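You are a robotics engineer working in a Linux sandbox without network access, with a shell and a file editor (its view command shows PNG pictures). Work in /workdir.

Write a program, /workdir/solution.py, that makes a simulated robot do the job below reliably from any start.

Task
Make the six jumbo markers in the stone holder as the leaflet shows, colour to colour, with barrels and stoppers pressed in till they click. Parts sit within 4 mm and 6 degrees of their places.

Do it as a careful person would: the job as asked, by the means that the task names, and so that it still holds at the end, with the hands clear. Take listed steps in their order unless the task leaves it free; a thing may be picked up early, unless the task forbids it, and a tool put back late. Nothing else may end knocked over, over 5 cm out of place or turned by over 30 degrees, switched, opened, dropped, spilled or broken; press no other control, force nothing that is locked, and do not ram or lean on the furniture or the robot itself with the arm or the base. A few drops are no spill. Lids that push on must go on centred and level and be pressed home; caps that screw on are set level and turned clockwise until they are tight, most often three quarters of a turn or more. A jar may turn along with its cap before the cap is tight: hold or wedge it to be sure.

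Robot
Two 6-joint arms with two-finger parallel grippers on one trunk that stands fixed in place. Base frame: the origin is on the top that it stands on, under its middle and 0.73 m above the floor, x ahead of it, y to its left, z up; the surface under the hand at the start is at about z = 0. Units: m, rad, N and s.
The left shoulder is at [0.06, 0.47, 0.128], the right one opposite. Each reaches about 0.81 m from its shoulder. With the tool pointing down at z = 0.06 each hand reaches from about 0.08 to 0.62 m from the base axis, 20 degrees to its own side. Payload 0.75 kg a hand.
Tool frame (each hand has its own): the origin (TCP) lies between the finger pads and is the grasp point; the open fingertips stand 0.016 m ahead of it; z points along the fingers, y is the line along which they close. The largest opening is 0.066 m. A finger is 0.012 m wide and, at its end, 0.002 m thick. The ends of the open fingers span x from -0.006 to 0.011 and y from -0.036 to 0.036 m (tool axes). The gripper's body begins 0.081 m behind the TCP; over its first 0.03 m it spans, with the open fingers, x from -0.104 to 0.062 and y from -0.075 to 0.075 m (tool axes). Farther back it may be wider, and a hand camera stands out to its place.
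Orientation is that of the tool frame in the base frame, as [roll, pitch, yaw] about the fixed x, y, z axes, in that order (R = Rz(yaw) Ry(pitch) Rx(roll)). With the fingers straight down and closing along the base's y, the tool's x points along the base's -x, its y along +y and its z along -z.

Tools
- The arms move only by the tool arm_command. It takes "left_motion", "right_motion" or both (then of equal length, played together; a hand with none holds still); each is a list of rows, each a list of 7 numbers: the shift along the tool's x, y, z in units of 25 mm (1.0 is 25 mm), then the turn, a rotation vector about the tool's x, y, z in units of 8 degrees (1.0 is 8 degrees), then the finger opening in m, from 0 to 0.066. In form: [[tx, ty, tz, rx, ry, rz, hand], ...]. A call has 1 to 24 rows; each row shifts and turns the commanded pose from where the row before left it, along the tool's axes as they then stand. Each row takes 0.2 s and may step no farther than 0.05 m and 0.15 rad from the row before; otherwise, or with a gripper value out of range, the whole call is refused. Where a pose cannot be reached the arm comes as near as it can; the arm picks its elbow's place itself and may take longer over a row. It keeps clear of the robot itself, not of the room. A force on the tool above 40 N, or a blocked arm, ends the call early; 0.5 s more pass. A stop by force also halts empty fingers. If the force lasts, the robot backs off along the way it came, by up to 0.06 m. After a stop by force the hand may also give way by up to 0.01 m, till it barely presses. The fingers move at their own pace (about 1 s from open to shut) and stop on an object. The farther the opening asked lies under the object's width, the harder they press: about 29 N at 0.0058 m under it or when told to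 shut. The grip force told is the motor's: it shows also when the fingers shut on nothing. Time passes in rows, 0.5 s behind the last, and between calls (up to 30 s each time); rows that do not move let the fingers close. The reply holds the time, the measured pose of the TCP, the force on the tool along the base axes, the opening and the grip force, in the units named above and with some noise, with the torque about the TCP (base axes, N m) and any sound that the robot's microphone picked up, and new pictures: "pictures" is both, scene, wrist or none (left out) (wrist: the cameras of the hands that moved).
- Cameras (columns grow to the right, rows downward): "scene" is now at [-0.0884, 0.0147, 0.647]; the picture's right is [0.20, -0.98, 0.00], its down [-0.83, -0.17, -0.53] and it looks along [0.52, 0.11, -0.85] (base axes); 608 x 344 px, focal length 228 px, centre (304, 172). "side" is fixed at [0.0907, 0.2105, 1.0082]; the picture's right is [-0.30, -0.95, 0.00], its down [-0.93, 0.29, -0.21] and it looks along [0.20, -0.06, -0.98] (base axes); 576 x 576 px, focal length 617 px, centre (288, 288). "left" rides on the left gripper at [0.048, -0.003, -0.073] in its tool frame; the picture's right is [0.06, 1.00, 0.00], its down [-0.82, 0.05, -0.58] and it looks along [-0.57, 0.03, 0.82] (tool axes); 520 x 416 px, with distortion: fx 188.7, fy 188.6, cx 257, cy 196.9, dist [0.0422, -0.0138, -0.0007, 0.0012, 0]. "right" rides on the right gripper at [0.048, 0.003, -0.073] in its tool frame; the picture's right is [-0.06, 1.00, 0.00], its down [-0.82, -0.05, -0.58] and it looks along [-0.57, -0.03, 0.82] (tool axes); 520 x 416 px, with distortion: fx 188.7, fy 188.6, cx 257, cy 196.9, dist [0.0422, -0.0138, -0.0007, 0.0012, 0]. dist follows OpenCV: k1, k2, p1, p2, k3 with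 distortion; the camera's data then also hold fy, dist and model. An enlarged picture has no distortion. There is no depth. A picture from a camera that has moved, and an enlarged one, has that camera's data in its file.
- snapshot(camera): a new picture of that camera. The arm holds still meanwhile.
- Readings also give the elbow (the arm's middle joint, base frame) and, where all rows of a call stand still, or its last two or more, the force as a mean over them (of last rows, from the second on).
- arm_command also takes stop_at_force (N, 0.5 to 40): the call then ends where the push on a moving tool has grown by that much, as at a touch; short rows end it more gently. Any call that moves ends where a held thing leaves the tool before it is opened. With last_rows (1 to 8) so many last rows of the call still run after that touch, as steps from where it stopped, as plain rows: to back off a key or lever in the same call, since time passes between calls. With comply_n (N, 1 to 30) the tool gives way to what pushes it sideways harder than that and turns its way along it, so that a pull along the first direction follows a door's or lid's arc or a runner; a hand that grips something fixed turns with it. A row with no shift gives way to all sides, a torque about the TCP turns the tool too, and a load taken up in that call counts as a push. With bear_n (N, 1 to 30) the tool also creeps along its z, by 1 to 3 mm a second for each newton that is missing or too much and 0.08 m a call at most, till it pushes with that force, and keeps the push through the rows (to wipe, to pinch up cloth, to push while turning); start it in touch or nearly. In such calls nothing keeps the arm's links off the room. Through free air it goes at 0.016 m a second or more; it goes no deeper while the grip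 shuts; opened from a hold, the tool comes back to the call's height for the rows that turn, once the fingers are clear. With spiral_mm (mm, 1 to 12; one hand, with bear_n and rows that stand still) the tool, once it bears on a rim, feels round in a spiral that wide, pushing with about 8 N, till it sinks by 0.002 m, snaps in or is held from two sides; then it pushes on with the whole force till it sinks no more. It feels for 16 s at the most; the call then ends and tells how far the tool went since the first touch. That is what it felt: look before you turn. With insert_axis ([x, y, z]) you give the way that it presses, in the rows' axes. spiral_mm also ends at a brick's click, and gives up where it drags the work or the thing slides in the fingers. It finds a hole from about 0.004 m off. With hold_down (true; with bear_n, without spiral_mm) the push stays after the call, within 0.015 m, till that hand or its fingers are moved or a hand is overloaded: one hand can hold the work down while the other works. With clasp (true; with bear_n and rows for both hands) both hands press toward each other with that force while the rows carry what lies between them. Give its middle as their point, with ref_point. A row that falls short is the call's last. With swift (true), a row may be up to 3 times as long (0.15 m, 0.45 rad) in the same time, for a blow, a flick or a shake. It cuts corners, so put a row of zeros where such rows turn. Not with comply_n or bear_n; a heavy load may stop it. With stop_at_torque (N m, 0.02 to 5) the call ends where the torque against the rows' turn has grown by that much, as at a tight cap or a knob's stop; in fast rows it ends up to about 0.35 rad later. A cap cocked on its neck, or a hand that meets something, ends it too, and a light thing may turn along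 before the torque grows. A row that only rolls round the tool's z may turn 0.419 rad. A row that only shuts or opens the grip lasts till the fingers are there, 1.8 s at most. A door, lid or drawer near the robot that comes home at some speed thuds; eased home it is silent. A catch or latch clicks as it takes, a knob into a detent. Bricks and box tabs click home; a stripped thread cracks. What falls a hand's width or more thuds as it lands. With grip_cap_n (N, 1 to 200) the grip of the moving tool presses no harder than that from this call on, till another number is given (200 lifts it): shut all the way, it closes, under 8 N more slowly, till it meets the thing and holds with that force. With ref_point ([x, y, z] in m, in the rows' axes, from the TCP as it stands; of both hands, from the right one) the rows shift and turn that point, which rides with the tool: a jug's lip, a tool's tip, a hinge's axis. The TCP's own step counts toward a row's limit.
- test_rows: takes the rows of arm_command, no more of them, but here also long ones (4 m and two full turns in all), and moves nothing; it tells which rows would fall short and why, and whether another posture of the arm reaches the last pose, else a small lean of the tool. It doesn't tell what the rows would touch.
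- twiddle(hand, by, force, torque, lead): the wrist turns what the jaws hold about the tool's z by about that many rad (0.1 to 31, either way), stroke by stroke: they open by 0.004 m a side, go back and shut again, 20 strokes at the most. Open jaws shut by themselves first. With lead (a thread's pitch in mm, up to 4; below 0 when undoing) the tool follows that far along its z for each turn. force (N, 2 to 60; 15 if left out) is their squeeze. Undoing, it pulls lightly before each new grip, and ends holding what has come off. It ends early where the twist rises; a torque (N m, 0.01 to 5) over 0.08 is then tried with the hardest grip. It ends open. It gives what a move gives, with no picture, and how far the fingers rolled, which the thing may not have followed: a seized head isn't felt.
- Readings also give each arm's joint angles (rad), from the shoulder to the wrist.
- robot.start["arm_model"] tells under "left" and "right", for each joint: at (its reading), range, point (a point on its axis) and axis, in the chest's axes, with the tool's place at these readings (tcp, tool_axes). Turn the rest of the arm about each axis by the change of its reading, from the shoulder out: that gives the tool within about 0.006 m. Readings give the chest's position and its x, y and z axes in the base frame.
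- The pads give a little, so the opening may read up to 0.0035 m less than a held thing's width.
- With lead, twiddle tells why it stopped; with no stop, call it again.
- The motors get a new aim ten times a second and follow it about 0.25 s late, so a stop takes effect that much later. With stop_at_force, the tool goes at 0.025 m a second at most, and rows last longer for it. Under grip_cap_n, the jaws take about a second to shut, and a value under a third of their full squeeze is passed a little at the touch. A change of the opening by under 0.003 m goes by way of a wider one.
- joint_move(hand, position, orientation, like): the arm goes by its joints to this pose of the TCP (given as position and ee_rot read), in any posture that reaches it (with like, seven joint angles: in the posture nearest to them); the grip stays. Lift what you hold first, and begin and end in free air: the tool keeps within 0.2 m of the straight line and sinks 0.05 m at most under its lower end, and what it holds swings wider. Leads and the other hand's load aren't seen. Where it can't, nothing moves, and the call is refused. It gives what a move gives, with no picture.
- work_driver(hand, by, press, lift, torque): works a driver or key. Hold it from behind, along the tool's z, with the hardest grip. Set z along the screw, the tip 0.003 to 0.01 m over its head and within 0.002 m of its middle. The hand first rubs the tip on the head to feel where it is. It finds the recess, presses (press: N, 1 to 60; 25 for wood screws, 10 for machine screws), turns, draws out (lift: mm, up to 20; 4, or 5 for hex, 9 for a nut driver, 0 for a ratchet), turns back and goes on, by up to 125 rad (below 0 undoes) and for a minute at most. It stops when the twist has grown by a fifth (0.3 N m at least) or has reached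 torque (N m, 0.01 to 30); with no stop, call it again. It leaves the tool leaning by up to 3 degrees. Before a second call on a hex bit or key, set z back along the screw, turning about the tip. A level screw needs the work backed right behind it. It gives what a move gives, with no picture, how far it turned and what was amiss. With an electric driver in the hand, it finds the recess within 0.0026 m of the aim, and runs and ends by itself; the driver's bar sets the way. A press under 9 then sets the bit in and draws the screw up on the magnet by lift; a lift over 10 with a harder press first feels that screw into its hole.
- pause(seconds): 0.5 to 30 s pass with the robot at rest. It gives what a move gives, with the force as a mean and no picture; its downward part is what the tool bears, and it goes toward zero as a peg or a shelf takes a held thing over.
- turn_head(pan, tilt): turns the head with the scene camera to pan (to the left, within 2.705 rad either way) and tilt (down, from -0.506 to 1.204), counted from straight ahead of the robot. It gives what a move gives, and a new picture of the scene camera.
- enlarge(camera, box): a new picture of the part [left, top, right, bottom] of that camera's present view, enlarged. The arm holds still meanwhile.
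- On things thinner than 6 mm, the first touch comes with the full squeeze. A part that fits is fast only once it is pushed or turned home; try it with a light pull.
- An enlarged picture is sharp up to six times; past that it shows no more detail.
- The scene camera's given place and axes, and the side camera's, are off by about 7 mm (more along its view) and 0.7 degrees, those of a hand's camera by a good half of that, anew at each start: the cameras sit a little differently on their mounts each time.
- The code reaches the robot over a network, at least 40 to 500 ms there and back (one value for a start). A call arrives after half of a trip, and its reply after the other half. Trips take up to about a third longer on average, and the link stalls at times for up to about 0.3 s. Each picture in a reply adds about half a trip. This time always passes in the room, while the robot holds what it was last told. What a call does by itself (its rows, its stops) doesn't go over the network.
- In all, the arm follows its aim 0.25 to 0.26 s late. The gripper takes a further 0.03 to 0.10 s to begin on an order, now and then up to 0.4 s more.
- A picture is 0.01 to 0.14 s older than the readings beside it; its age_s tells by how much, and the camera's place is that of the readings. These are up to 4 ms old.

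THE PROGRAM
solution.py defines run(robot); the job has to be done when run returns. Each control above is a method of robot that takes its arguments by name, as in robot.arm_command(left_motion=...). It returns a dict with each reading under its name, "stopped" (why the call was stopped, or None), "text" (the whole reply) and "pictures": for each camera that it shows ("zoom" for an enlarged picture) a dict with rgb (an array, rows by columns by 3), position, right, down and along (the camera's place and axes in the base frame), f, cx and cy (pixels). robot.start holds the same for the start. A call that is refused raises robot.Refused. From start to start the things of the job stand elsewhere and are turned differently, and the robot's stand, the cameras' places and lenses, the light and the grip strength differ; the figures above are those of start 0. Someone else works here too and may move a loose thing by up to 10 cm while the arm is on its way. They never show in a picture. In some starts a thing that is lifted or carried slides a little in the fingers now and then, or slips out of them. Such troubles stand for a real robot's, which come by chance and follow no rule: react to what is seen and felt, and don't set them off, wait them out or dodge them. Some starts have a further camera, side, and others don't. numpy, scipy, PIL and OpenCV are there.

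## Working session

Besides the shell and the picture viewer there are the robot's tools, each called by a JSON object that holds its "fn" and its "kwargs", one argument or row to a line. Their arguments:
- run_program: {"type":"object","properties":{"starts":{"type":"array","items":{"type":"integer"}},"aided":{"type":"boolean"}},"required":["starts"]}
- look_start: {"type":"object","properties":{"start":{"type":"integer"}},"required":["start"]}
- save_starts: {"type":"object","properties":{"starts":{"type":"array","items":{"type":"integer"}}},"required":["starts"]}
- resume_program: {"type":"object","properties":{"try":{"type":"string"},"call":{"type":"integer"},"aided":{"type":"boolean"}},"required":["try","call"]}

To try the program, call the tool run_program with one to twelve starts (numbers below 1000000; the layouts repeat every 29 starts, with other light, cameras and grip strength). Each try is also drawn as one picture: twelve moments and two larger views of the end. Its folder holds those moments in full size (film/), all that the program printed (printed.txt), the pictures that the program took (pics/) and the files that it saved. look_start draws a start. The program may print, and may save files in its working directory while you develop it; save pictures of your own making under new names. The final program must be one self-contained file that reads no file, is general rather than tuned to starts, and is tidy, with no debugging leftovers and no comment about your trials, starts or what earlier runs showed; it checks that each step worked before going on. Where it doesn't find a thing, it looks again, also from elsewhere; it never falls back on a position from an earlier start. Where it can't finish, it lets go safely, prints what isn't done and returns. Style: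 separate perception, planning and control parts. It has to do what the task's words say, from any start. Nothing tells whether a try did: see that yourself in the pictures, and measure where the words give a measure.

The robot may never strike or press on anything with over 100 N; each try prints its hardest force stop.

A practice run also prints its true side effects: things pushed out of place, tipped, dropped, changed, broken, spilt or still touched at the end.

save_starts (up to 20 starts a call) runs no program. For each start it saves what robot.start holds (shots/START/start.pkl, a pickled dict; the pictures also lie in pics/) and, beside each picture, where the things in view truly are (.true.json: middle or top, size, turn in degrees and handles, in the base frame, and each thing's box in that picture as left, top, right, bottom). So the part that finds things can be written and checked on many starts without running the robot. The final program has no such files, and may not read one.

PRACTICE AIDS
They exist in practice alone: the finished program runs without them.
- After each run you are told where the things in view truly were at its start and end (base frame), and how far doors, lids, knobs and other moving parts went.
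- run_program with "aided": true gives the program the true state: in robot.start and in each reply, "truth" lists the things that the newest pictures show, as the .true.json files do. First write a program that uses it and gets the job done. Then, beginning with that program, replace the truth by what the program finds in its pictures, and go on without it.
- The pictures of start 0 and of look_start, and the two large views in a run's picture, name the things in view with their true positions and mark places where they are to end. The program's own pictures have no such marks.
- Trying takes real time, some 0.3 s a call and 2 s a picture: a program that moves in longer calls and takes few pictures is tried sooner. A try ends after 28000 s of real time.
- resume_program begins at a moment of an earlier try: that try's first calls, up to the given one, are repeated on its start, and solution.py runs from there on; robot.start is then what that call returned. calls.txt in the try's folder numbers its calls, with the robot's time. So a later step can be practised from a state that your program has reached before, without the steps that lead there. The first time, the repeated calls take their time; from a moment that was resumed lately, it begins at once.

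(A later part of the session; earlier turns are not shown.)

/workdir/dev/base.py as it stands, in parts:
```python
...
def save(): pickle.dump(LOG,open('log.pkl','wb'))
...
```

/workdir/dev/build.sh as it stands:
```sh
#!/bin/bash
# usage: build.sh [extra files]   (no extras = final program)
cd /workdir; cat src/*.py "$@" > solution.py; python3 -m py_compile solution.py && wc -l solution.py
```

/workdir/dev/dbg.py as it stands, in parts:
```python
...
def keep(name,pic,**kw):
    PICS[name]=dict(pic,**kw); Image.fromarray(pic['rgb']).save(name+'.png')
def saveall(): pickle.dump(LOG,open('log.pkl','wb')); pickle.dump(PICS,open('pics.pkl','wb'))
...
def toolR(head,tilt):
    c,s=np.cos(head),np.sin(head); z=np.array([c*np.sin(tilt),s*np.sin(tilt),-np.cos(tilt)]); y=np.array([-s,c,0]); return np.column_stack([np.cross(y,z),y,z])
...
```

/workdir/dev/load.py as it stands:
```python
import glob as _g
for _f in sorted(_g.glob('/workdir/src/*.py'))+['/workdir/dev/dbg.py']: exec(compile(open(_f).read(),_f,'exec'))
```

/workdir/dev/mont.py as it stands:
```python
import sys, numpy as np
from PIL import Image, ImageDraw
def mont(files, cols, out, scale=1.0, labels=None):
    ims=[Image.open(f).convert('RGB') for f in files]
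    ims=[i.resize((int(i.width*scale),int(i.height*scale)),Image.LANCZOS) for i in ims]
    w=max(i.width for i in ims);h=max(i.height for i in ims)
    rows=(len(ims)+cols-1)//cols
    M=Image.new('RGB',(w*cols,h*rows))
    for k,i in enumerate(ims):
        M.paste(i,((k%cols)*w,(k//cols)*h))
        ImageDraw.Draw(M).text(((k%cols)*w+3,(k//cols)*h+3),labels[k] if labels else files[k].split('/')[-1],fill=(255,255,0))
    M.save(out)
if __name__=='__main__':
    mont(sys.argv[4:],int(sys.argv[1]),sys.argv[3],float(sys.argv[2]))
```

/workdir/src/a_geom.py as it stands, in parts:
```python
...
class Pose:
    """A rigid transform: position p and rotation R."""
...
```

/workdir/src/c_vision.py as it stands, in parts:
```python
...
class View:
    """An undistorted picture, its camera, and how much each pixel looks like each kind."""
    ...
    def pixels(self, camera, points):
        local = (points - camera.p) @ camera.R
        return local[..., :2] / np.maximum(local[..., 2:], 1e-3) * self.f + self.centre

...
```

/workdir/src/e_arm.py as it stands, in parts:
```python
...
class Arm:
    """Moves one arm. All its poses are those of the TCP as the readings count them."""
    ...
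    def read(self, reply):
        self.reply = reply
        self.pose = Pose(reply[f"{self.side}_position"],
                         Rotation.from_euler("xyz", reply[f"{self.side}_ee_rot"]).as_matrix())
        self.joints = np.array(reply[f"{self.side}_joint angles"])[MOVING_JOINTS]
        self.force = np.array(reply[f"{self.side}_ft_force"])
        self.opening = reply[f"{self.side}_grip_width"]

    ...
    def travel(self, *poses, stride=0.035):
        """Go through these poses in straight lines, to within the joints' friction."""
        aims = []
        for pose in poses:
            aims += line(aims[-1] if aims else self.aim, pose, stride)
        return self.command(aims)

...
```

View /workdir/dev/m1.png

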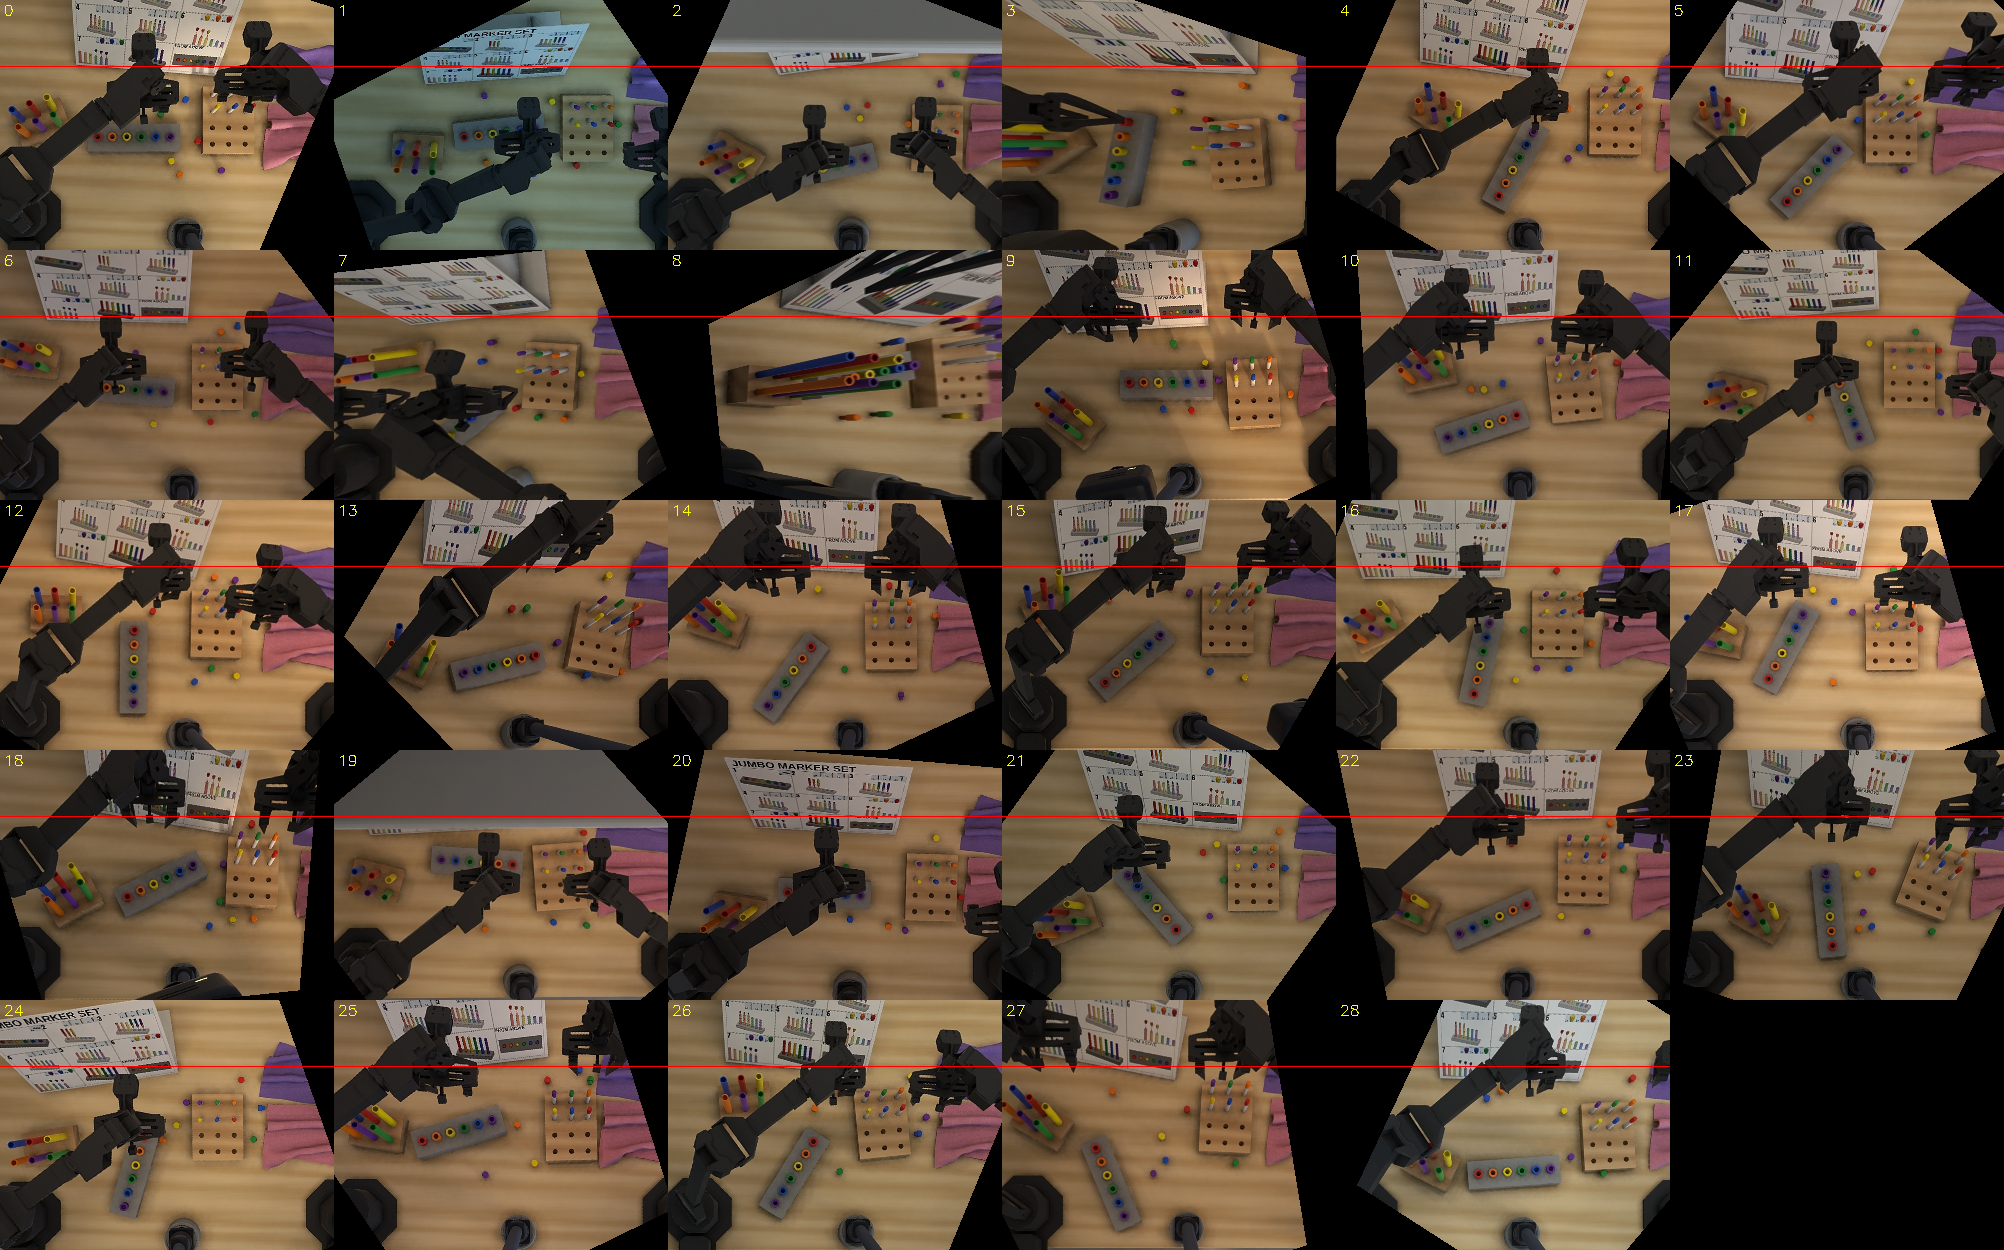

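```bash
cd /workdir; python3 - <<'EOF'
import pickle,numpy as np
m=pickle.load(open('shots/3/start.pkl','rb'))['arm_model']['left']
for k,x in m.items(): print(k,x)
EOF
cat > dev/x2.py <<'EOF'
def run(robot):
    VERB[0]=0; arms=[Arm(robot,s) for s in ('left','right')]
    for A,y in zip(arms,(0.47,-0.47)): A.travel(Pose([*A.aim.p[:2],max(0.24,A.aim.p[2])],A.aim.R),Pose((0.33,y,0.26),toolR(0,0.5)))
    keep('room',robot.turn_head(pan=0.0,tilt=0.3)['pictures']['scene'])
    pic=robot.turn_head(pan=0.1,tilt=1.0)['pictures']['scene']; keep('all',pic); v=View(pic)
    u=v.pixels(v.stated,np.array([(0.0,0.35,0),(0.0,-0.35,0),(0.56,-0.42,0),(0.56,0.4,0),(0.45,0.56,0.14),(0.12,0.56,0.14)]))
    lo,hi=u.min(0),u.max(0); size=np.array([608,344])*((hi-lo)/[608,344]).max()/2; lo=(lo+hi)/2-size
    for i in range(2):
        for j in range(2):
            a=lo+size*[i,j]; keep(f't{i}{j}',robot.enlarge(camera='scene',box=[float(x) for x in (*a,*(a+size))])['pictures']['zoom'],box=(*a,*(a+size)))
    saveall()
EOF
dev/build.sh dev/dbg.py dev/x2.py
```

```text
at [0.96621, 0.62029, 0.0, 0.68015, -0.00017, 1.85895, 0.96063]
range [[-3.05433, 3.05433], [-1.81514, 1.22173], [0.0, 0.0], [0.03491, 3.10669], [-3.05433, 3.05433], [-1.8326, 2.19911], [-3.05433, 3.05433]]
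point [[0.06, 0.47, -0.048], [0.06, 0.47, 0.0], [0.06, 0.47, 0.0], [0.1867, 0.2867, 0.2095], [0.2962, 0.1281, 0.263], [0.351, 0.0488, 0.2897], [0.35, 0.0504, 0.1849]]
axis [[0.0, 0.0, -1.0], [0.8227, 0.5684, 0.0], [0.0, 0.0, 0.0], [0.8227, 0.5684, 0.0], [-0.5478, 0.7928, -0.2671], [0.8227, 0.5685, 0.0002], [0.0099, -0.0148, 0.9998]]
slides [False, False, False, False, False, False, False]
tcp [0.3491, 0.0518, 0.0899]
tool_axes [[-0.9999, 0.0047, 0.0092], [0.0048, 0.9999, 0.0147], [-0.0091, 0.0148, -0.9998]]
684 solution.py
```

{"fn": "run_program", "kwargs": {
  "starts": [1,2,8,13,18,19],
  "aided": true
}}

```text
start 1: the program ran to its end; ended at 10 s after 8 calls; force stops 0; side effects: none; picture: runs/013_start1/film.png
truly, at the start (base frame, m): stone marker holder middle [0.313, 0.058, 0.02], turned -84.0 degrees; red ink core middle [0.347, -0.253, 0.047], turned -90.0 degrees; orange ink core middle [0.395, -0.253, 0.047], turned -90.0 degrees; yellow ink core middle [0.347, -0.157, 0.047], turned -90.0 degrees; green ink core middle [0.395, -0.205, 0.047], turned -90.0 degrees; blue ink core middle [0.347, -0.205, 0.047], turned -90.0 degrees; purple ink core middle [0.395, -0.157, 0.047], turned -90.0 degrees; red marker barrel middle [0.282, 0.298, 0.071], turned -93.0 degrees; red end stopper middle [0.211, -0.174, 0.011], turned 16.0 degrees; orange marker barrel middle [0.237, 0.349, 0.071], turned -93.0 degrees; orange end stopper middle [0.219, 0.095, 0.011], turned -173.0 degrees; yellow marker barrel middle [0.279, 0.25, 0.071], turned -93.0 degrees; yellow end stopper middle [0.402, -0.101, 0.011], turned -89.0 degrees; green marker barrel middle [0.231, 0.253, 0.071], turned -93.0 degrees; green end stopper middle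 [0.333, -0.299, 0.011], turned -158.0 degrees; blue marker barrel middle [0.285, 0.346, 0.071], turned -93.0 degrees
truly, at the end (base frame, m): stone marker holder middle [0.313, 0.058, 0.02], turned -84.0 degrees; red ink core middle [0.347, -0.253, 0.047], turned -90.0 degrees; orange ink core middle [0.395, -0.253, 0.047], turned -90.0 degrees; yellow ink core middle [0.347, -0.157, 0.047], turned -90.0 degrees; green ink core middle [0.395, -0.205, 0.047], turned -90.0 degrees; blue ink core middle [0.347, -0.205, 0.047], turned -90.0 degrees; purple ink core middle [0.395, -0.157, 0.047], turned -90.0 degrees; red marker barrel middle [0.282, 0.298, 0.071], turned -93.0 degrees; red end stopper middle [0.211, -0.174, 0.011], turned 16.0 degrees; orange marker barrel middle [0.237, 0.349, 0.071], turned -93.0 degrees; orange end stopper middle [0.219, 0.095, 0.011], turned -173.0 degrees; yellow marker barrel middle [0.279, 0.25, 0.071], turned -93.0 degrees; yellow end stopper middle [0.402, -0.101, 0.011], turned -89.0 degrees; green marker barrel middle [0.231, 0.253, 0.071], turned -93.0 degrees; green end stopper middle [0.333, -0.299, 0.011], turned -158.0 degrees; blue marker barrel middle [0.285, 0.346, 0.071], turned -93.0 degrees

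start 2: the program ran to its end; ended at 12 s after 8 calls; force stops 0; side effects: none; picture: runs/013_start2/film.png
truly, at the start (base frame, m): stone marker holder middle [0.206, 0.063, 0.02], turned -77.0 degrees; red ink core middle [0.313, -0.298, 0.047], turned -91.0 degrees; orange ink core middle [0.361, -0.299, 0.047], turned -91.0 degrees; yellow ink core middle [0.314, -0.202, 0.047], turned -91.0 degrees; green ink core middle [0.362, -0.251, 0.047], turned -91.0 degrees; blue ink core middle [0.314, -0.25, 0.047], turned -91.0 degrees; purple ink core middle [0.362, -0.203, 0.047], turned -91.0 degrees; red marker barrel middle [0.248, 0.336, 0.071], turned -119.0 degrees; red end stopper middle [0.385, -0.044, 0.011], turned -111.0 degrees; orange marker barrel middle [0.229, 0.401, 0.071], turned -119.0 degrees; orange end stopper middle [0.331, -0.166, 0.011], turned -106.0 degrees; yellow marker barrel middle [0.225, 0.294, 0.071], turned -119.0 degrees; yellow end stopper middle [0.346, -0.022, 0.011], turned 18.0 degrees; green marker barrel middle [0.183, 0.317, 0.071], turned -119.0 degrees; green end stopper middle [0.478, -0.307, 0.011], turned 165.0 degrees; blue marker barrel middle [0.272, 0.378, 0.071], turned -119.0 degrees
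truly, at the end (base frame, m): stone marker holder middle [0.206, 0.063, 0.02], turned -77.0 degrees; red ink core middle [0.313, -0.298, 0.047], turned -91.0 degrees; orange ink core middle [0.361, -0.299, 0.047], turned -91.0 degrees; yellow ink core middle [0.314, -0.202, 0.047], turned -91.0 degrees; green ink core middle [0.362, -0.251, 0.047], turned -91.0 degrees; blue ink core middle [0.314, -0.25, 0.047], turned -91.0 degrees; purple ink core middle [0.362, -0.203, 0.047], turned -91.0 degrees; red marker barrel middle [0.248, 0.336, 0.071], turned -119.0 degrees; red end stopper middle [0.385, -0.044, 0.011], turned -111.0 degrees; orange marker barrel middle [0.229, 0.401, 0.071], turned -119.0 degrees; orange end stopper middle [0.331, -0.166, 0.011], turned -106.0 degrees; yellow marker barrel middle [0.225, 0.294, 0.071], turned -119.0 degrees; yellow end stopper middle [0.346, -0.022, 0.011], turned 18.0 degrees; green marker barrel middle [0.183, 0.317, 0.071], turned -119.0 degrees; green end stopper middle [0.478, -0.307, 0.011], turned 165.0 degrees; blue marker barrel middle [0.272, 0.378, 0.071], turned -119.0 degrees

start 8: the program ran to its end; ended at 9 s after 8 calls; force stops 0; side effects: none; picture: runs/013_start8/film.png
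truly, at the start (base frame, m): stone marker holder middle [0.321, 0.02, 0.02], turned -78.0 degrees; red ink core middle [0.363, -0.304, 0.047], turned -85.0 degrees; orange ink core middle [0.411, -0.3, 0.047], turned -85.0 degrees; yellow ink core middle [0.355, -0.208, 0.047], turned -85.0 degrees; green ink core middle [0.407, -0.252, 0.047], turned -85.0 degrees; blue ink core middle [0.359, -0.256, 0.047], turned -85.0 degrees; purple ink core middle [0.403, -0.204, 0.047], turned -85.0 degrees; red marker barrel middle [0.313, 0.29, 0.071], turned -93.0 degrees; red end stopper middle [0.468, -0.326, 0.011], turned 118.0 degrees; orange marker barrel middle [0.267, 0.341, 0.071], turned -93.0 degrees; orange end stopper middle [0.202, 0.024, 0.011], turned 50.0 degrees; yellow marker barrel middle [0.31, 0.242, 0.071], turned -93.0 degrees; yellow end stopper middle [0.208, -0.29, 0.011], turned 111.0 degrees; green marker barrel middle [0.262, 0.245, 0.071], turned -93.0 degrees; green end stopper middle [0.212, -0.069, 0.011], turned 73.0 degrees; blue marker barrel middle [0.315, 0.338, 0.071], turned -93.0 degrees
truly, at the end (base frame, m): stone marker holder middle [0.321, 0.02, 0.02], turned -78.0 degrees; red ink core middle [0.363, -0.304, 0.047], turned -85.0 degrees; orange ink core middle [0.411, -0.3, 0.047], turned -85.0 degrees; yellow ink core middle [0.355, -0.208, 0.047], turned -85.0 degrees; green ink core middle [0.407, -0.252, 0.047], turned -85.0 degrees; blue ink core middle [0.359, -0.256, 0.047], turned -85.0 degrees; purple ink core middle [0.403, -0.204, 0.047], turned -85.0 degrees; red marker barrel middle [0.313, 0.29, 0.071], turned -93.0 degrees; red end stopper middle [0.468, -0.326, 0.011], turned 118.0 degrees; orange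 marker barrel middle [0.267, 0.341, 0.071], turned -93.0 degrees; orange end stopper middle [0.202, 0.024, 0.011], turned 50.0 degrees; yellow marker barrel middle [0.31, 0.242, 0.071], turned -93.0 degrees; yellow end stopper middle [0.208, -0.29, 0.011], turned 111.0 degrees; green marker barrel middle [0.262, 0.245, 0.071], turned -93.0 degrees; green end stopper middle [0.212, -0.069, 0.011], turned 73.0 degrees; blue marker barrel middle [0.315, 0.338, 0.071], turned -93.0 degrees

start 13: the program ran to its end; ended at 14 s after 8 calls; force stops 0; side effects: none; picture: runs/013_start13/film.png
truly, at the start (base frame, m): stone marker holder middle [0.195, 0.065, 0.02], turned 104.0 degrees; red ink core middle [0.288, -0.283, 0.047], turned -102.0 degrees; orange ink core middle [0.335, -0.292, 0.047], turned -102.0 degrees; yellow ink core middle [0.307, -0.189, 0.047], turned -102.0 degrees; green ink core middle [0.344, -0.245, 0.047], turned -102.0 degrees; blue ink core middle [0.297, -0.236, 0.047], turned -102.0 degrees; purple ink core middle [0.354, -0.198, 0.047], turned -102.0 degrees; red marker barrel middle [0.232, 0.32, 0.071], turned -116.0 degrees; red end stopper middle [0.367, 0.019, 0.011], turned 26.0 degrees; orange marker barrel middle [0.209, 0.384, 0.071], turned -116.0 degrees; orange end stopper middle [0.18, -0.301, 0.011], turned 138.0 degrees; yellow marker barrel middle [0.211, 0.277, 0.071], turned -116.0 degrees; yellow end stopper middle [0.464, -0.265, 0.011], turned -85.0 degrees; green marker barrel middle [0.168, 0.297, 0.071], turned -116.0 degrees; green end stopper middle [0.369, -0.025, 0.011], turned -57.0 degrees; blue marker barrel middle [0.252, 0.363, 0.071], turned -116.0 degrees
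truly, at the end (base frame, m): stone marker holder middle [0.195, 0.065, 0.02], turned 104.0 degrees; red ink core middle [0.288, -0.283, 0.047], turned -102.0 degrees; orange ink core middle [0.335, -0.292, 0.047], turned -102.0 degrees; yellow ink core middle [0.307, -0.189, 0.047], turned -102.0 degrees; green ink core middle [0.344, -0.245, 0.047], turned -102.0 degrees; blue ink core middle [0.297, -0.236, 0.047], turned -102.0 degrees; purple ink core middle [0.354, -0.198, 0.047], turned -102.0 degrees; red marker barrel middle [0.232, 0.32, 0.071], turned -116.0 degrees; red end stopper middle [0.367, 0.019, 0.011], turned 26.0 degrees; orange marker barrel middle [0.209, 0.384, 0.071], turned -116.0 degrees; orange end stopper middle [0.18, -0.301, 0.011], turned 138.0 degrees; yellow marker barrel middle [0.211, 0.277, 0.071], turned -116.0 degrees; yellow end stopper middle [0.464, -0.265, 0.011], turned -85.0 degrees; green marker barrel middle [0.168, 0.297, 0.071], turned -116.0 degrees; green end stopper middle [0.369, -0.025, 0.011], turned -57.0 degrees; blue marker barrel middle [0.252, 0.363, 0.071], turned -116.0 degrees

start 18: the program ran to its end; ended at 11 s after 8 calls; force stops 0; side effects: none; picture: runs/013_start18/film.png
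truly, at the start (base frame, m): stone marker holder middle [0.286, 0.067, 0.02], turned -64.0 degrees; red ink core middle [0.342, -0.252, 0.047], turned -92.0 degrees; orange ink core middle [0.39, -0.254, 0.047], turned -92.0 degrees; yellow ink core middle [0.346, -0.156, 0.047], turned -92.0 degrees; green ink core middle [0.392, -0.206, 0.047], turned -92.0 degrees; blue ink core middle [0.344, -0.204, 0.047], turned -92.0 degrees; purple ink core middle [0.394, -0.158, 0.047], turned -92.0 degrees; red marker barrel middle [0.259, 0.335, 0.071], turned -62.0 degrees; red end stopper middle [0.464, -0.203, 0.011], turned 105.0 degrees; orange marker barrel middle [0.194, 0.355, 0.071], turned -62.0 degrees; orange end stopper middle [0.185, -0.209, 0.011], turned -51.0 degrees; yellow marker barrel middle [0.281, 0.293, 0.071], turned -62.0 degrees; yellow end stopper middle [0.18, -0.145, 0.011], turned 40.0 degrees; green marker barrel middle [0.239, 0.27, 0.071], turned -62.0 degrees; green end stopper middle [0.235, -0.108, 0.011], turned 48.0 degrees; blue marker barrel middle [0.236, 0.377, 0.071], turned -62.0 degrees
truly, at the end (base frame, m): stone marker holder middle [0.286, 0.067, 0.02], turned -64.0 degrees; red ink core middle [0.342, -0.252, 0.047], turned -92.0 degrees; orange ink core middle [0.39, -0.254, 0.047], turned -92.0 degrees; yellow ink core middle [0.346, -0.156, 0.047], turned -92.0 degrees; green ink core middle [0.392, -0.206, 0.047], turned -92.0 degrees; blue ink core middle [0.344, -0.204, 0.047], turned -92.0 degrees; purple ink core middle [0.394, -0.158, 0.047], turned -92.0 degrees; red marker barrel middle [0.259, 0.335, 0.071], turned -62.0 degrees; red end stopper middle [0.464, -0.203, 0.011], turned 105.0 degrees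; orange marker barrel middle [0.194, 0.355, 0.071], turned -62.0 degrees; orange end stopper middle [0.185, -0.209, 0.011], turned -51.0 degrees; yellow marker barrel middle [0.281, 0.293, 0.071], turned -62.0 degrees; yellow end stopper middle [0.18, -0.145, 0.011], turned 40.0 degrees; green marker barrel middle [0.239, 0.27, 0.071], turned -62.0 degrees; green end stopper middle [0.235, -0.108, 0.011], turned 48.0 degrees; blue marker barrel middle [0.236, 0.377, 0.071], turned -62.0 degrees

start 19: the program ran to its end; ended at 10 s after 8 calls; force stops 0; side effects: none; picture: runs/013_start19/film.png
truly, at the start (base frame, m): stone marker holder middle [0.36, 0.127, 0.02], turned 86.0 degrees; red ink core middle [0.343, -0.164, 0.047], turned -86.0 degrees; orange ink core middle [0.391, -0.161, 0.047], turned -86.0 degrees; yellow ink core middle [0.337, -0.068, 0.047], turned -86.0 degrees; green ink core middle [0.388, -0.113, 0.047], turned -86.0 degrees; blue ink core middle [0.34, -0.116, 0.047], turned -86.0 degrees; purple ink core middle [0.384, -0.065, 0.047], turned -86.0 degrees; red marker barrel middle [0.332, 0.419, 0.071], turned -104.0 degrees; red end stopper middle [0.445, -0.192, 0.011], turned -69.0 degrees; orange marker barrel middle [0.297, 0.478, 0.071], turned -104.0 degrees; orange end stopper middle [0.16, 0.104, 0.011], turned -110.0 degrees; yellow marker barrel middle [0.32, 0.373, 0.071], turned -104.0 degrees; yellow end stopper middle [0.282, 0.032, 0.011], turned 41.0 degrees; green marker barrel middle [0.273, 0.385, 0.071], turned -104.0 degrees; green end stopper middle [0.168, -0.2, 0.011], turned 119.0 degrees; blue marker barrel middle [0.343, 0.466, 0.071], turned -104.0 degrees
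truly, at the end (base frame, m): stone marker holder middle [0.36, 0.127, 0.02], turned 86.0 degrees; red ink core middle [0.343, -0.164, 0.047], turned -86.0 degrees; orange ink core middle [0.391, -0.161, 0.047], turned -86.0 degrees; yellow ink core middle [0.337, -0.068, 0.047], turned -86.0 degrees; green ink core middle [0.388, -0.113, 0.047], turned -86.0 degrees; blue ink core middle [0.34, -0.116, 0.047], turned -86.0 degrees; purple ink core middle [0.384, -0.065, 0.047], turned -86.0 degrees; red marker barrel middle [0.332, 0.419, 0.071], turned -104.0 degrees; red end stopper middle [0.445, -0.192, 0.011], turned -69.0 degrees; orange marker barrel middle [0.297, 0.478, 0.071], turned -104.0 degrees; orange end stopper middle [0.16, 0.104, 0.011], turned -110.0 degrees; yellow marker barrel middle [0.32, 0.373, 0.071], turned -104.0 degrees; yellow end stopper middle [0.282, 0.032, 0.011], turned 41.0 degrees; green marker barrel middle [0.273, 0.385, 0.071], turned -104.0 degrees; green end stopper middle [0.168, -0.2, 0.011], turned 119.0 degrees; blue marker barrel middle [0.343, 0.466, 0.071], turned -104.0 degrees
```

```bash
cd /workdir; python3 dev/mont.py 3 1 dev/m1.png runs/013_start{1,2,19}/room.png runs/013_start{1,2,19}/all.png runs/013_start{8,13,18}/all.png
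```

```text
(no output)
```

View /workdir/dev/m1.png

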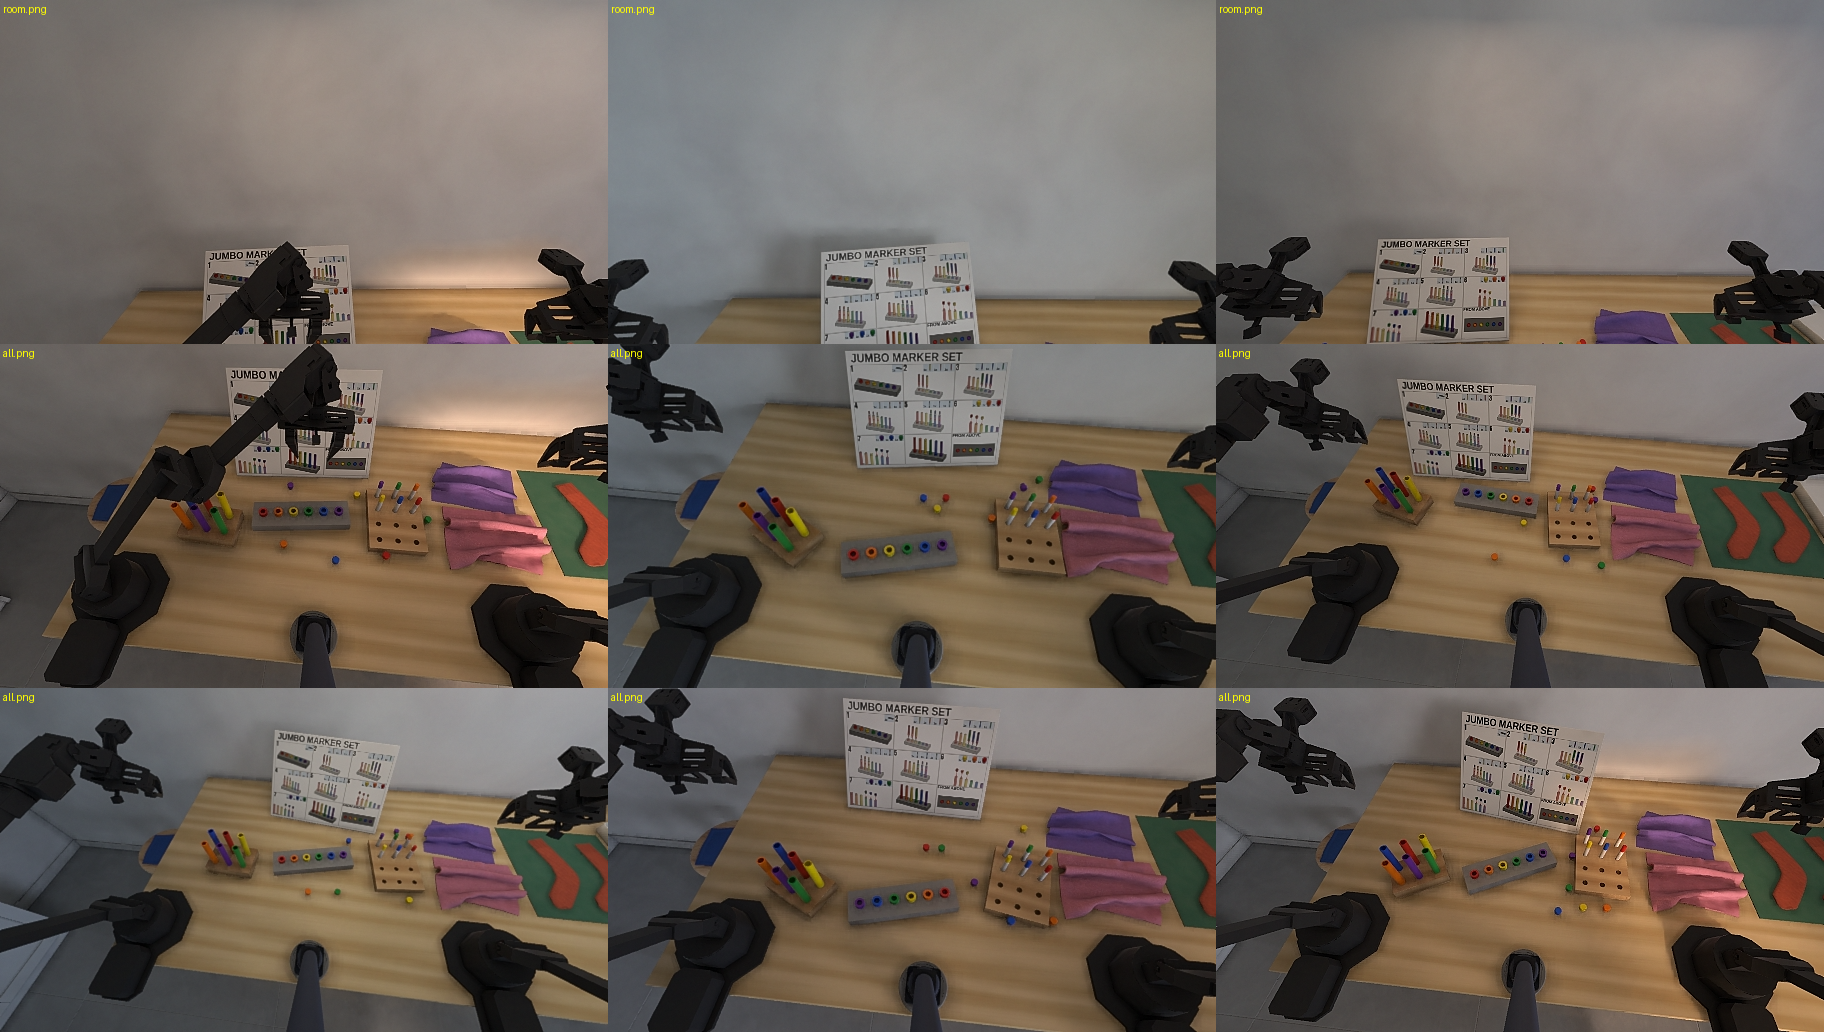

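```bash
cd /workdir; python3 - <<'EOF'
import pickle,numpy as np
L=pickle.load(open('runs/013_start1/log.pkl','rb'))
for l in L: print(l['n'],l['aim'][0],l['r']['stopped'],[x for x in l['r']['text'].split('\n') if x.startswith(('left_pos','left_joint','left hand','left j','left_ee','time'))])
for s in range(29):
    st=pickle.load(open(f'shots/{s}/start.pkl','rb')); print(s,st['left_position'],st['left_joint angles'][3],'|',st['right_position'],st['right_joint angles'][3]) if s<12 else 0
EOF
```

```text
14 [0.33 0.47 0.26] None ['time: 1.0', 'left_position: [0.3515, 0.03, 0.224]', 'left_ee_rot: [3.136, -0.002, 3.138]', 'left_joint angles: [0.986, 0.843, 0.0, 0.241, 0.0, 2.063, 0.981]', 'left hand out of reach, approached as far as the arm can: row 1 (row 1: the arm is stretched; short by 0.02 m and 0.0 rad)', "left joints allow a turn about the tool's z of: [4.014, -1.92]"]
8 [ 0.33 -0.47  0.26] None ['time: 3.4', 'left_position: [0.3515, 0.03, 0.2239]', 'left_ee_rot: [3.136, -0.002, 3.138]', 'left_joint angles: [0.986, 0.843, 0.0, 0.241, 0.0, 2.065, 0.981]']
0 [0.3193, 0.149, 0.2187] 1.354 | [0.3432, -0.0814, 0.2172] 0.948
1 [0.3518, 0.0295, 0.2171] 0.297 | [0.3338, -0.2511, 0.2676] 1.456
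2 [0.2819, 0.0599, 0.2745] 0.742 | [0.3027, -0.1814, 0.2443] 1.431
3 [0.3491, 0.0519, 0.2177] 0.681 | [0.3119, -0.1652, 0.2672] 1.255
4 [0.2874, 0.0206, 0.2184] 0.73 | [0.3637, -0.4559, 0.2965] 1.513
5 [0.3186, 0.1514, 0.2412] 1.283 | [0.3338, -0.1138, 0.2409] 1.063
6 [0.3126, 0.1646, 0.2526] 1.307 | [0.3202, -0.1493, 0.2617] 1.189
7 [0.3258, 0.1344, 0.2188] 1.272 | [0.3321, -0.1187, 0.2186] 1.185
8 [0.3951, 0.4693, 0.2031] 1.731 | [0.3022, -0.2895, 0.3426] 1.307
9 [0.3273, 0.1299, 0.2185] 1.248 | [0.3633, -0.2047, 0.2183] 1.401
10 [0.3279, 0.1289, 0.2197] 1.243 | [0.3251, -0.1352, 0.2188] 1.278
11 [0.3458, 0.066, 0.2182] 0.822 | [0.3063, -0.2843, 0.2633] 1.627
```

```bash
cd /workdir; cat > dev/an1.py <<'EOF'
exec(open('dev/load.py').read())
P=pickle.load(open('runs/010_start0/pics.pkl','rb'))
def crop(n,x,y,w,h,k): return cv2.resize((255*(P[n]['rgb'][y:y+h,x:x+w]/255.)**0.7).astype(np.uint8),None,fx=k,fy=k,interpolation=cv2.INTER_CUBIC)
ims=[crop('l17_place',190,250,110,110,5),crop('l16_pick',190,215,110,110,5),crop('l09_pick',195,205,110,110,5),crop('scb',255,95,92,92,5.978)]
Image.fromarray(np.hstack([i[:550,:550] for i in ims])).save('dev/m1.png')
EOF
python3 dev/an1.py
```

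```text
(no output)
```

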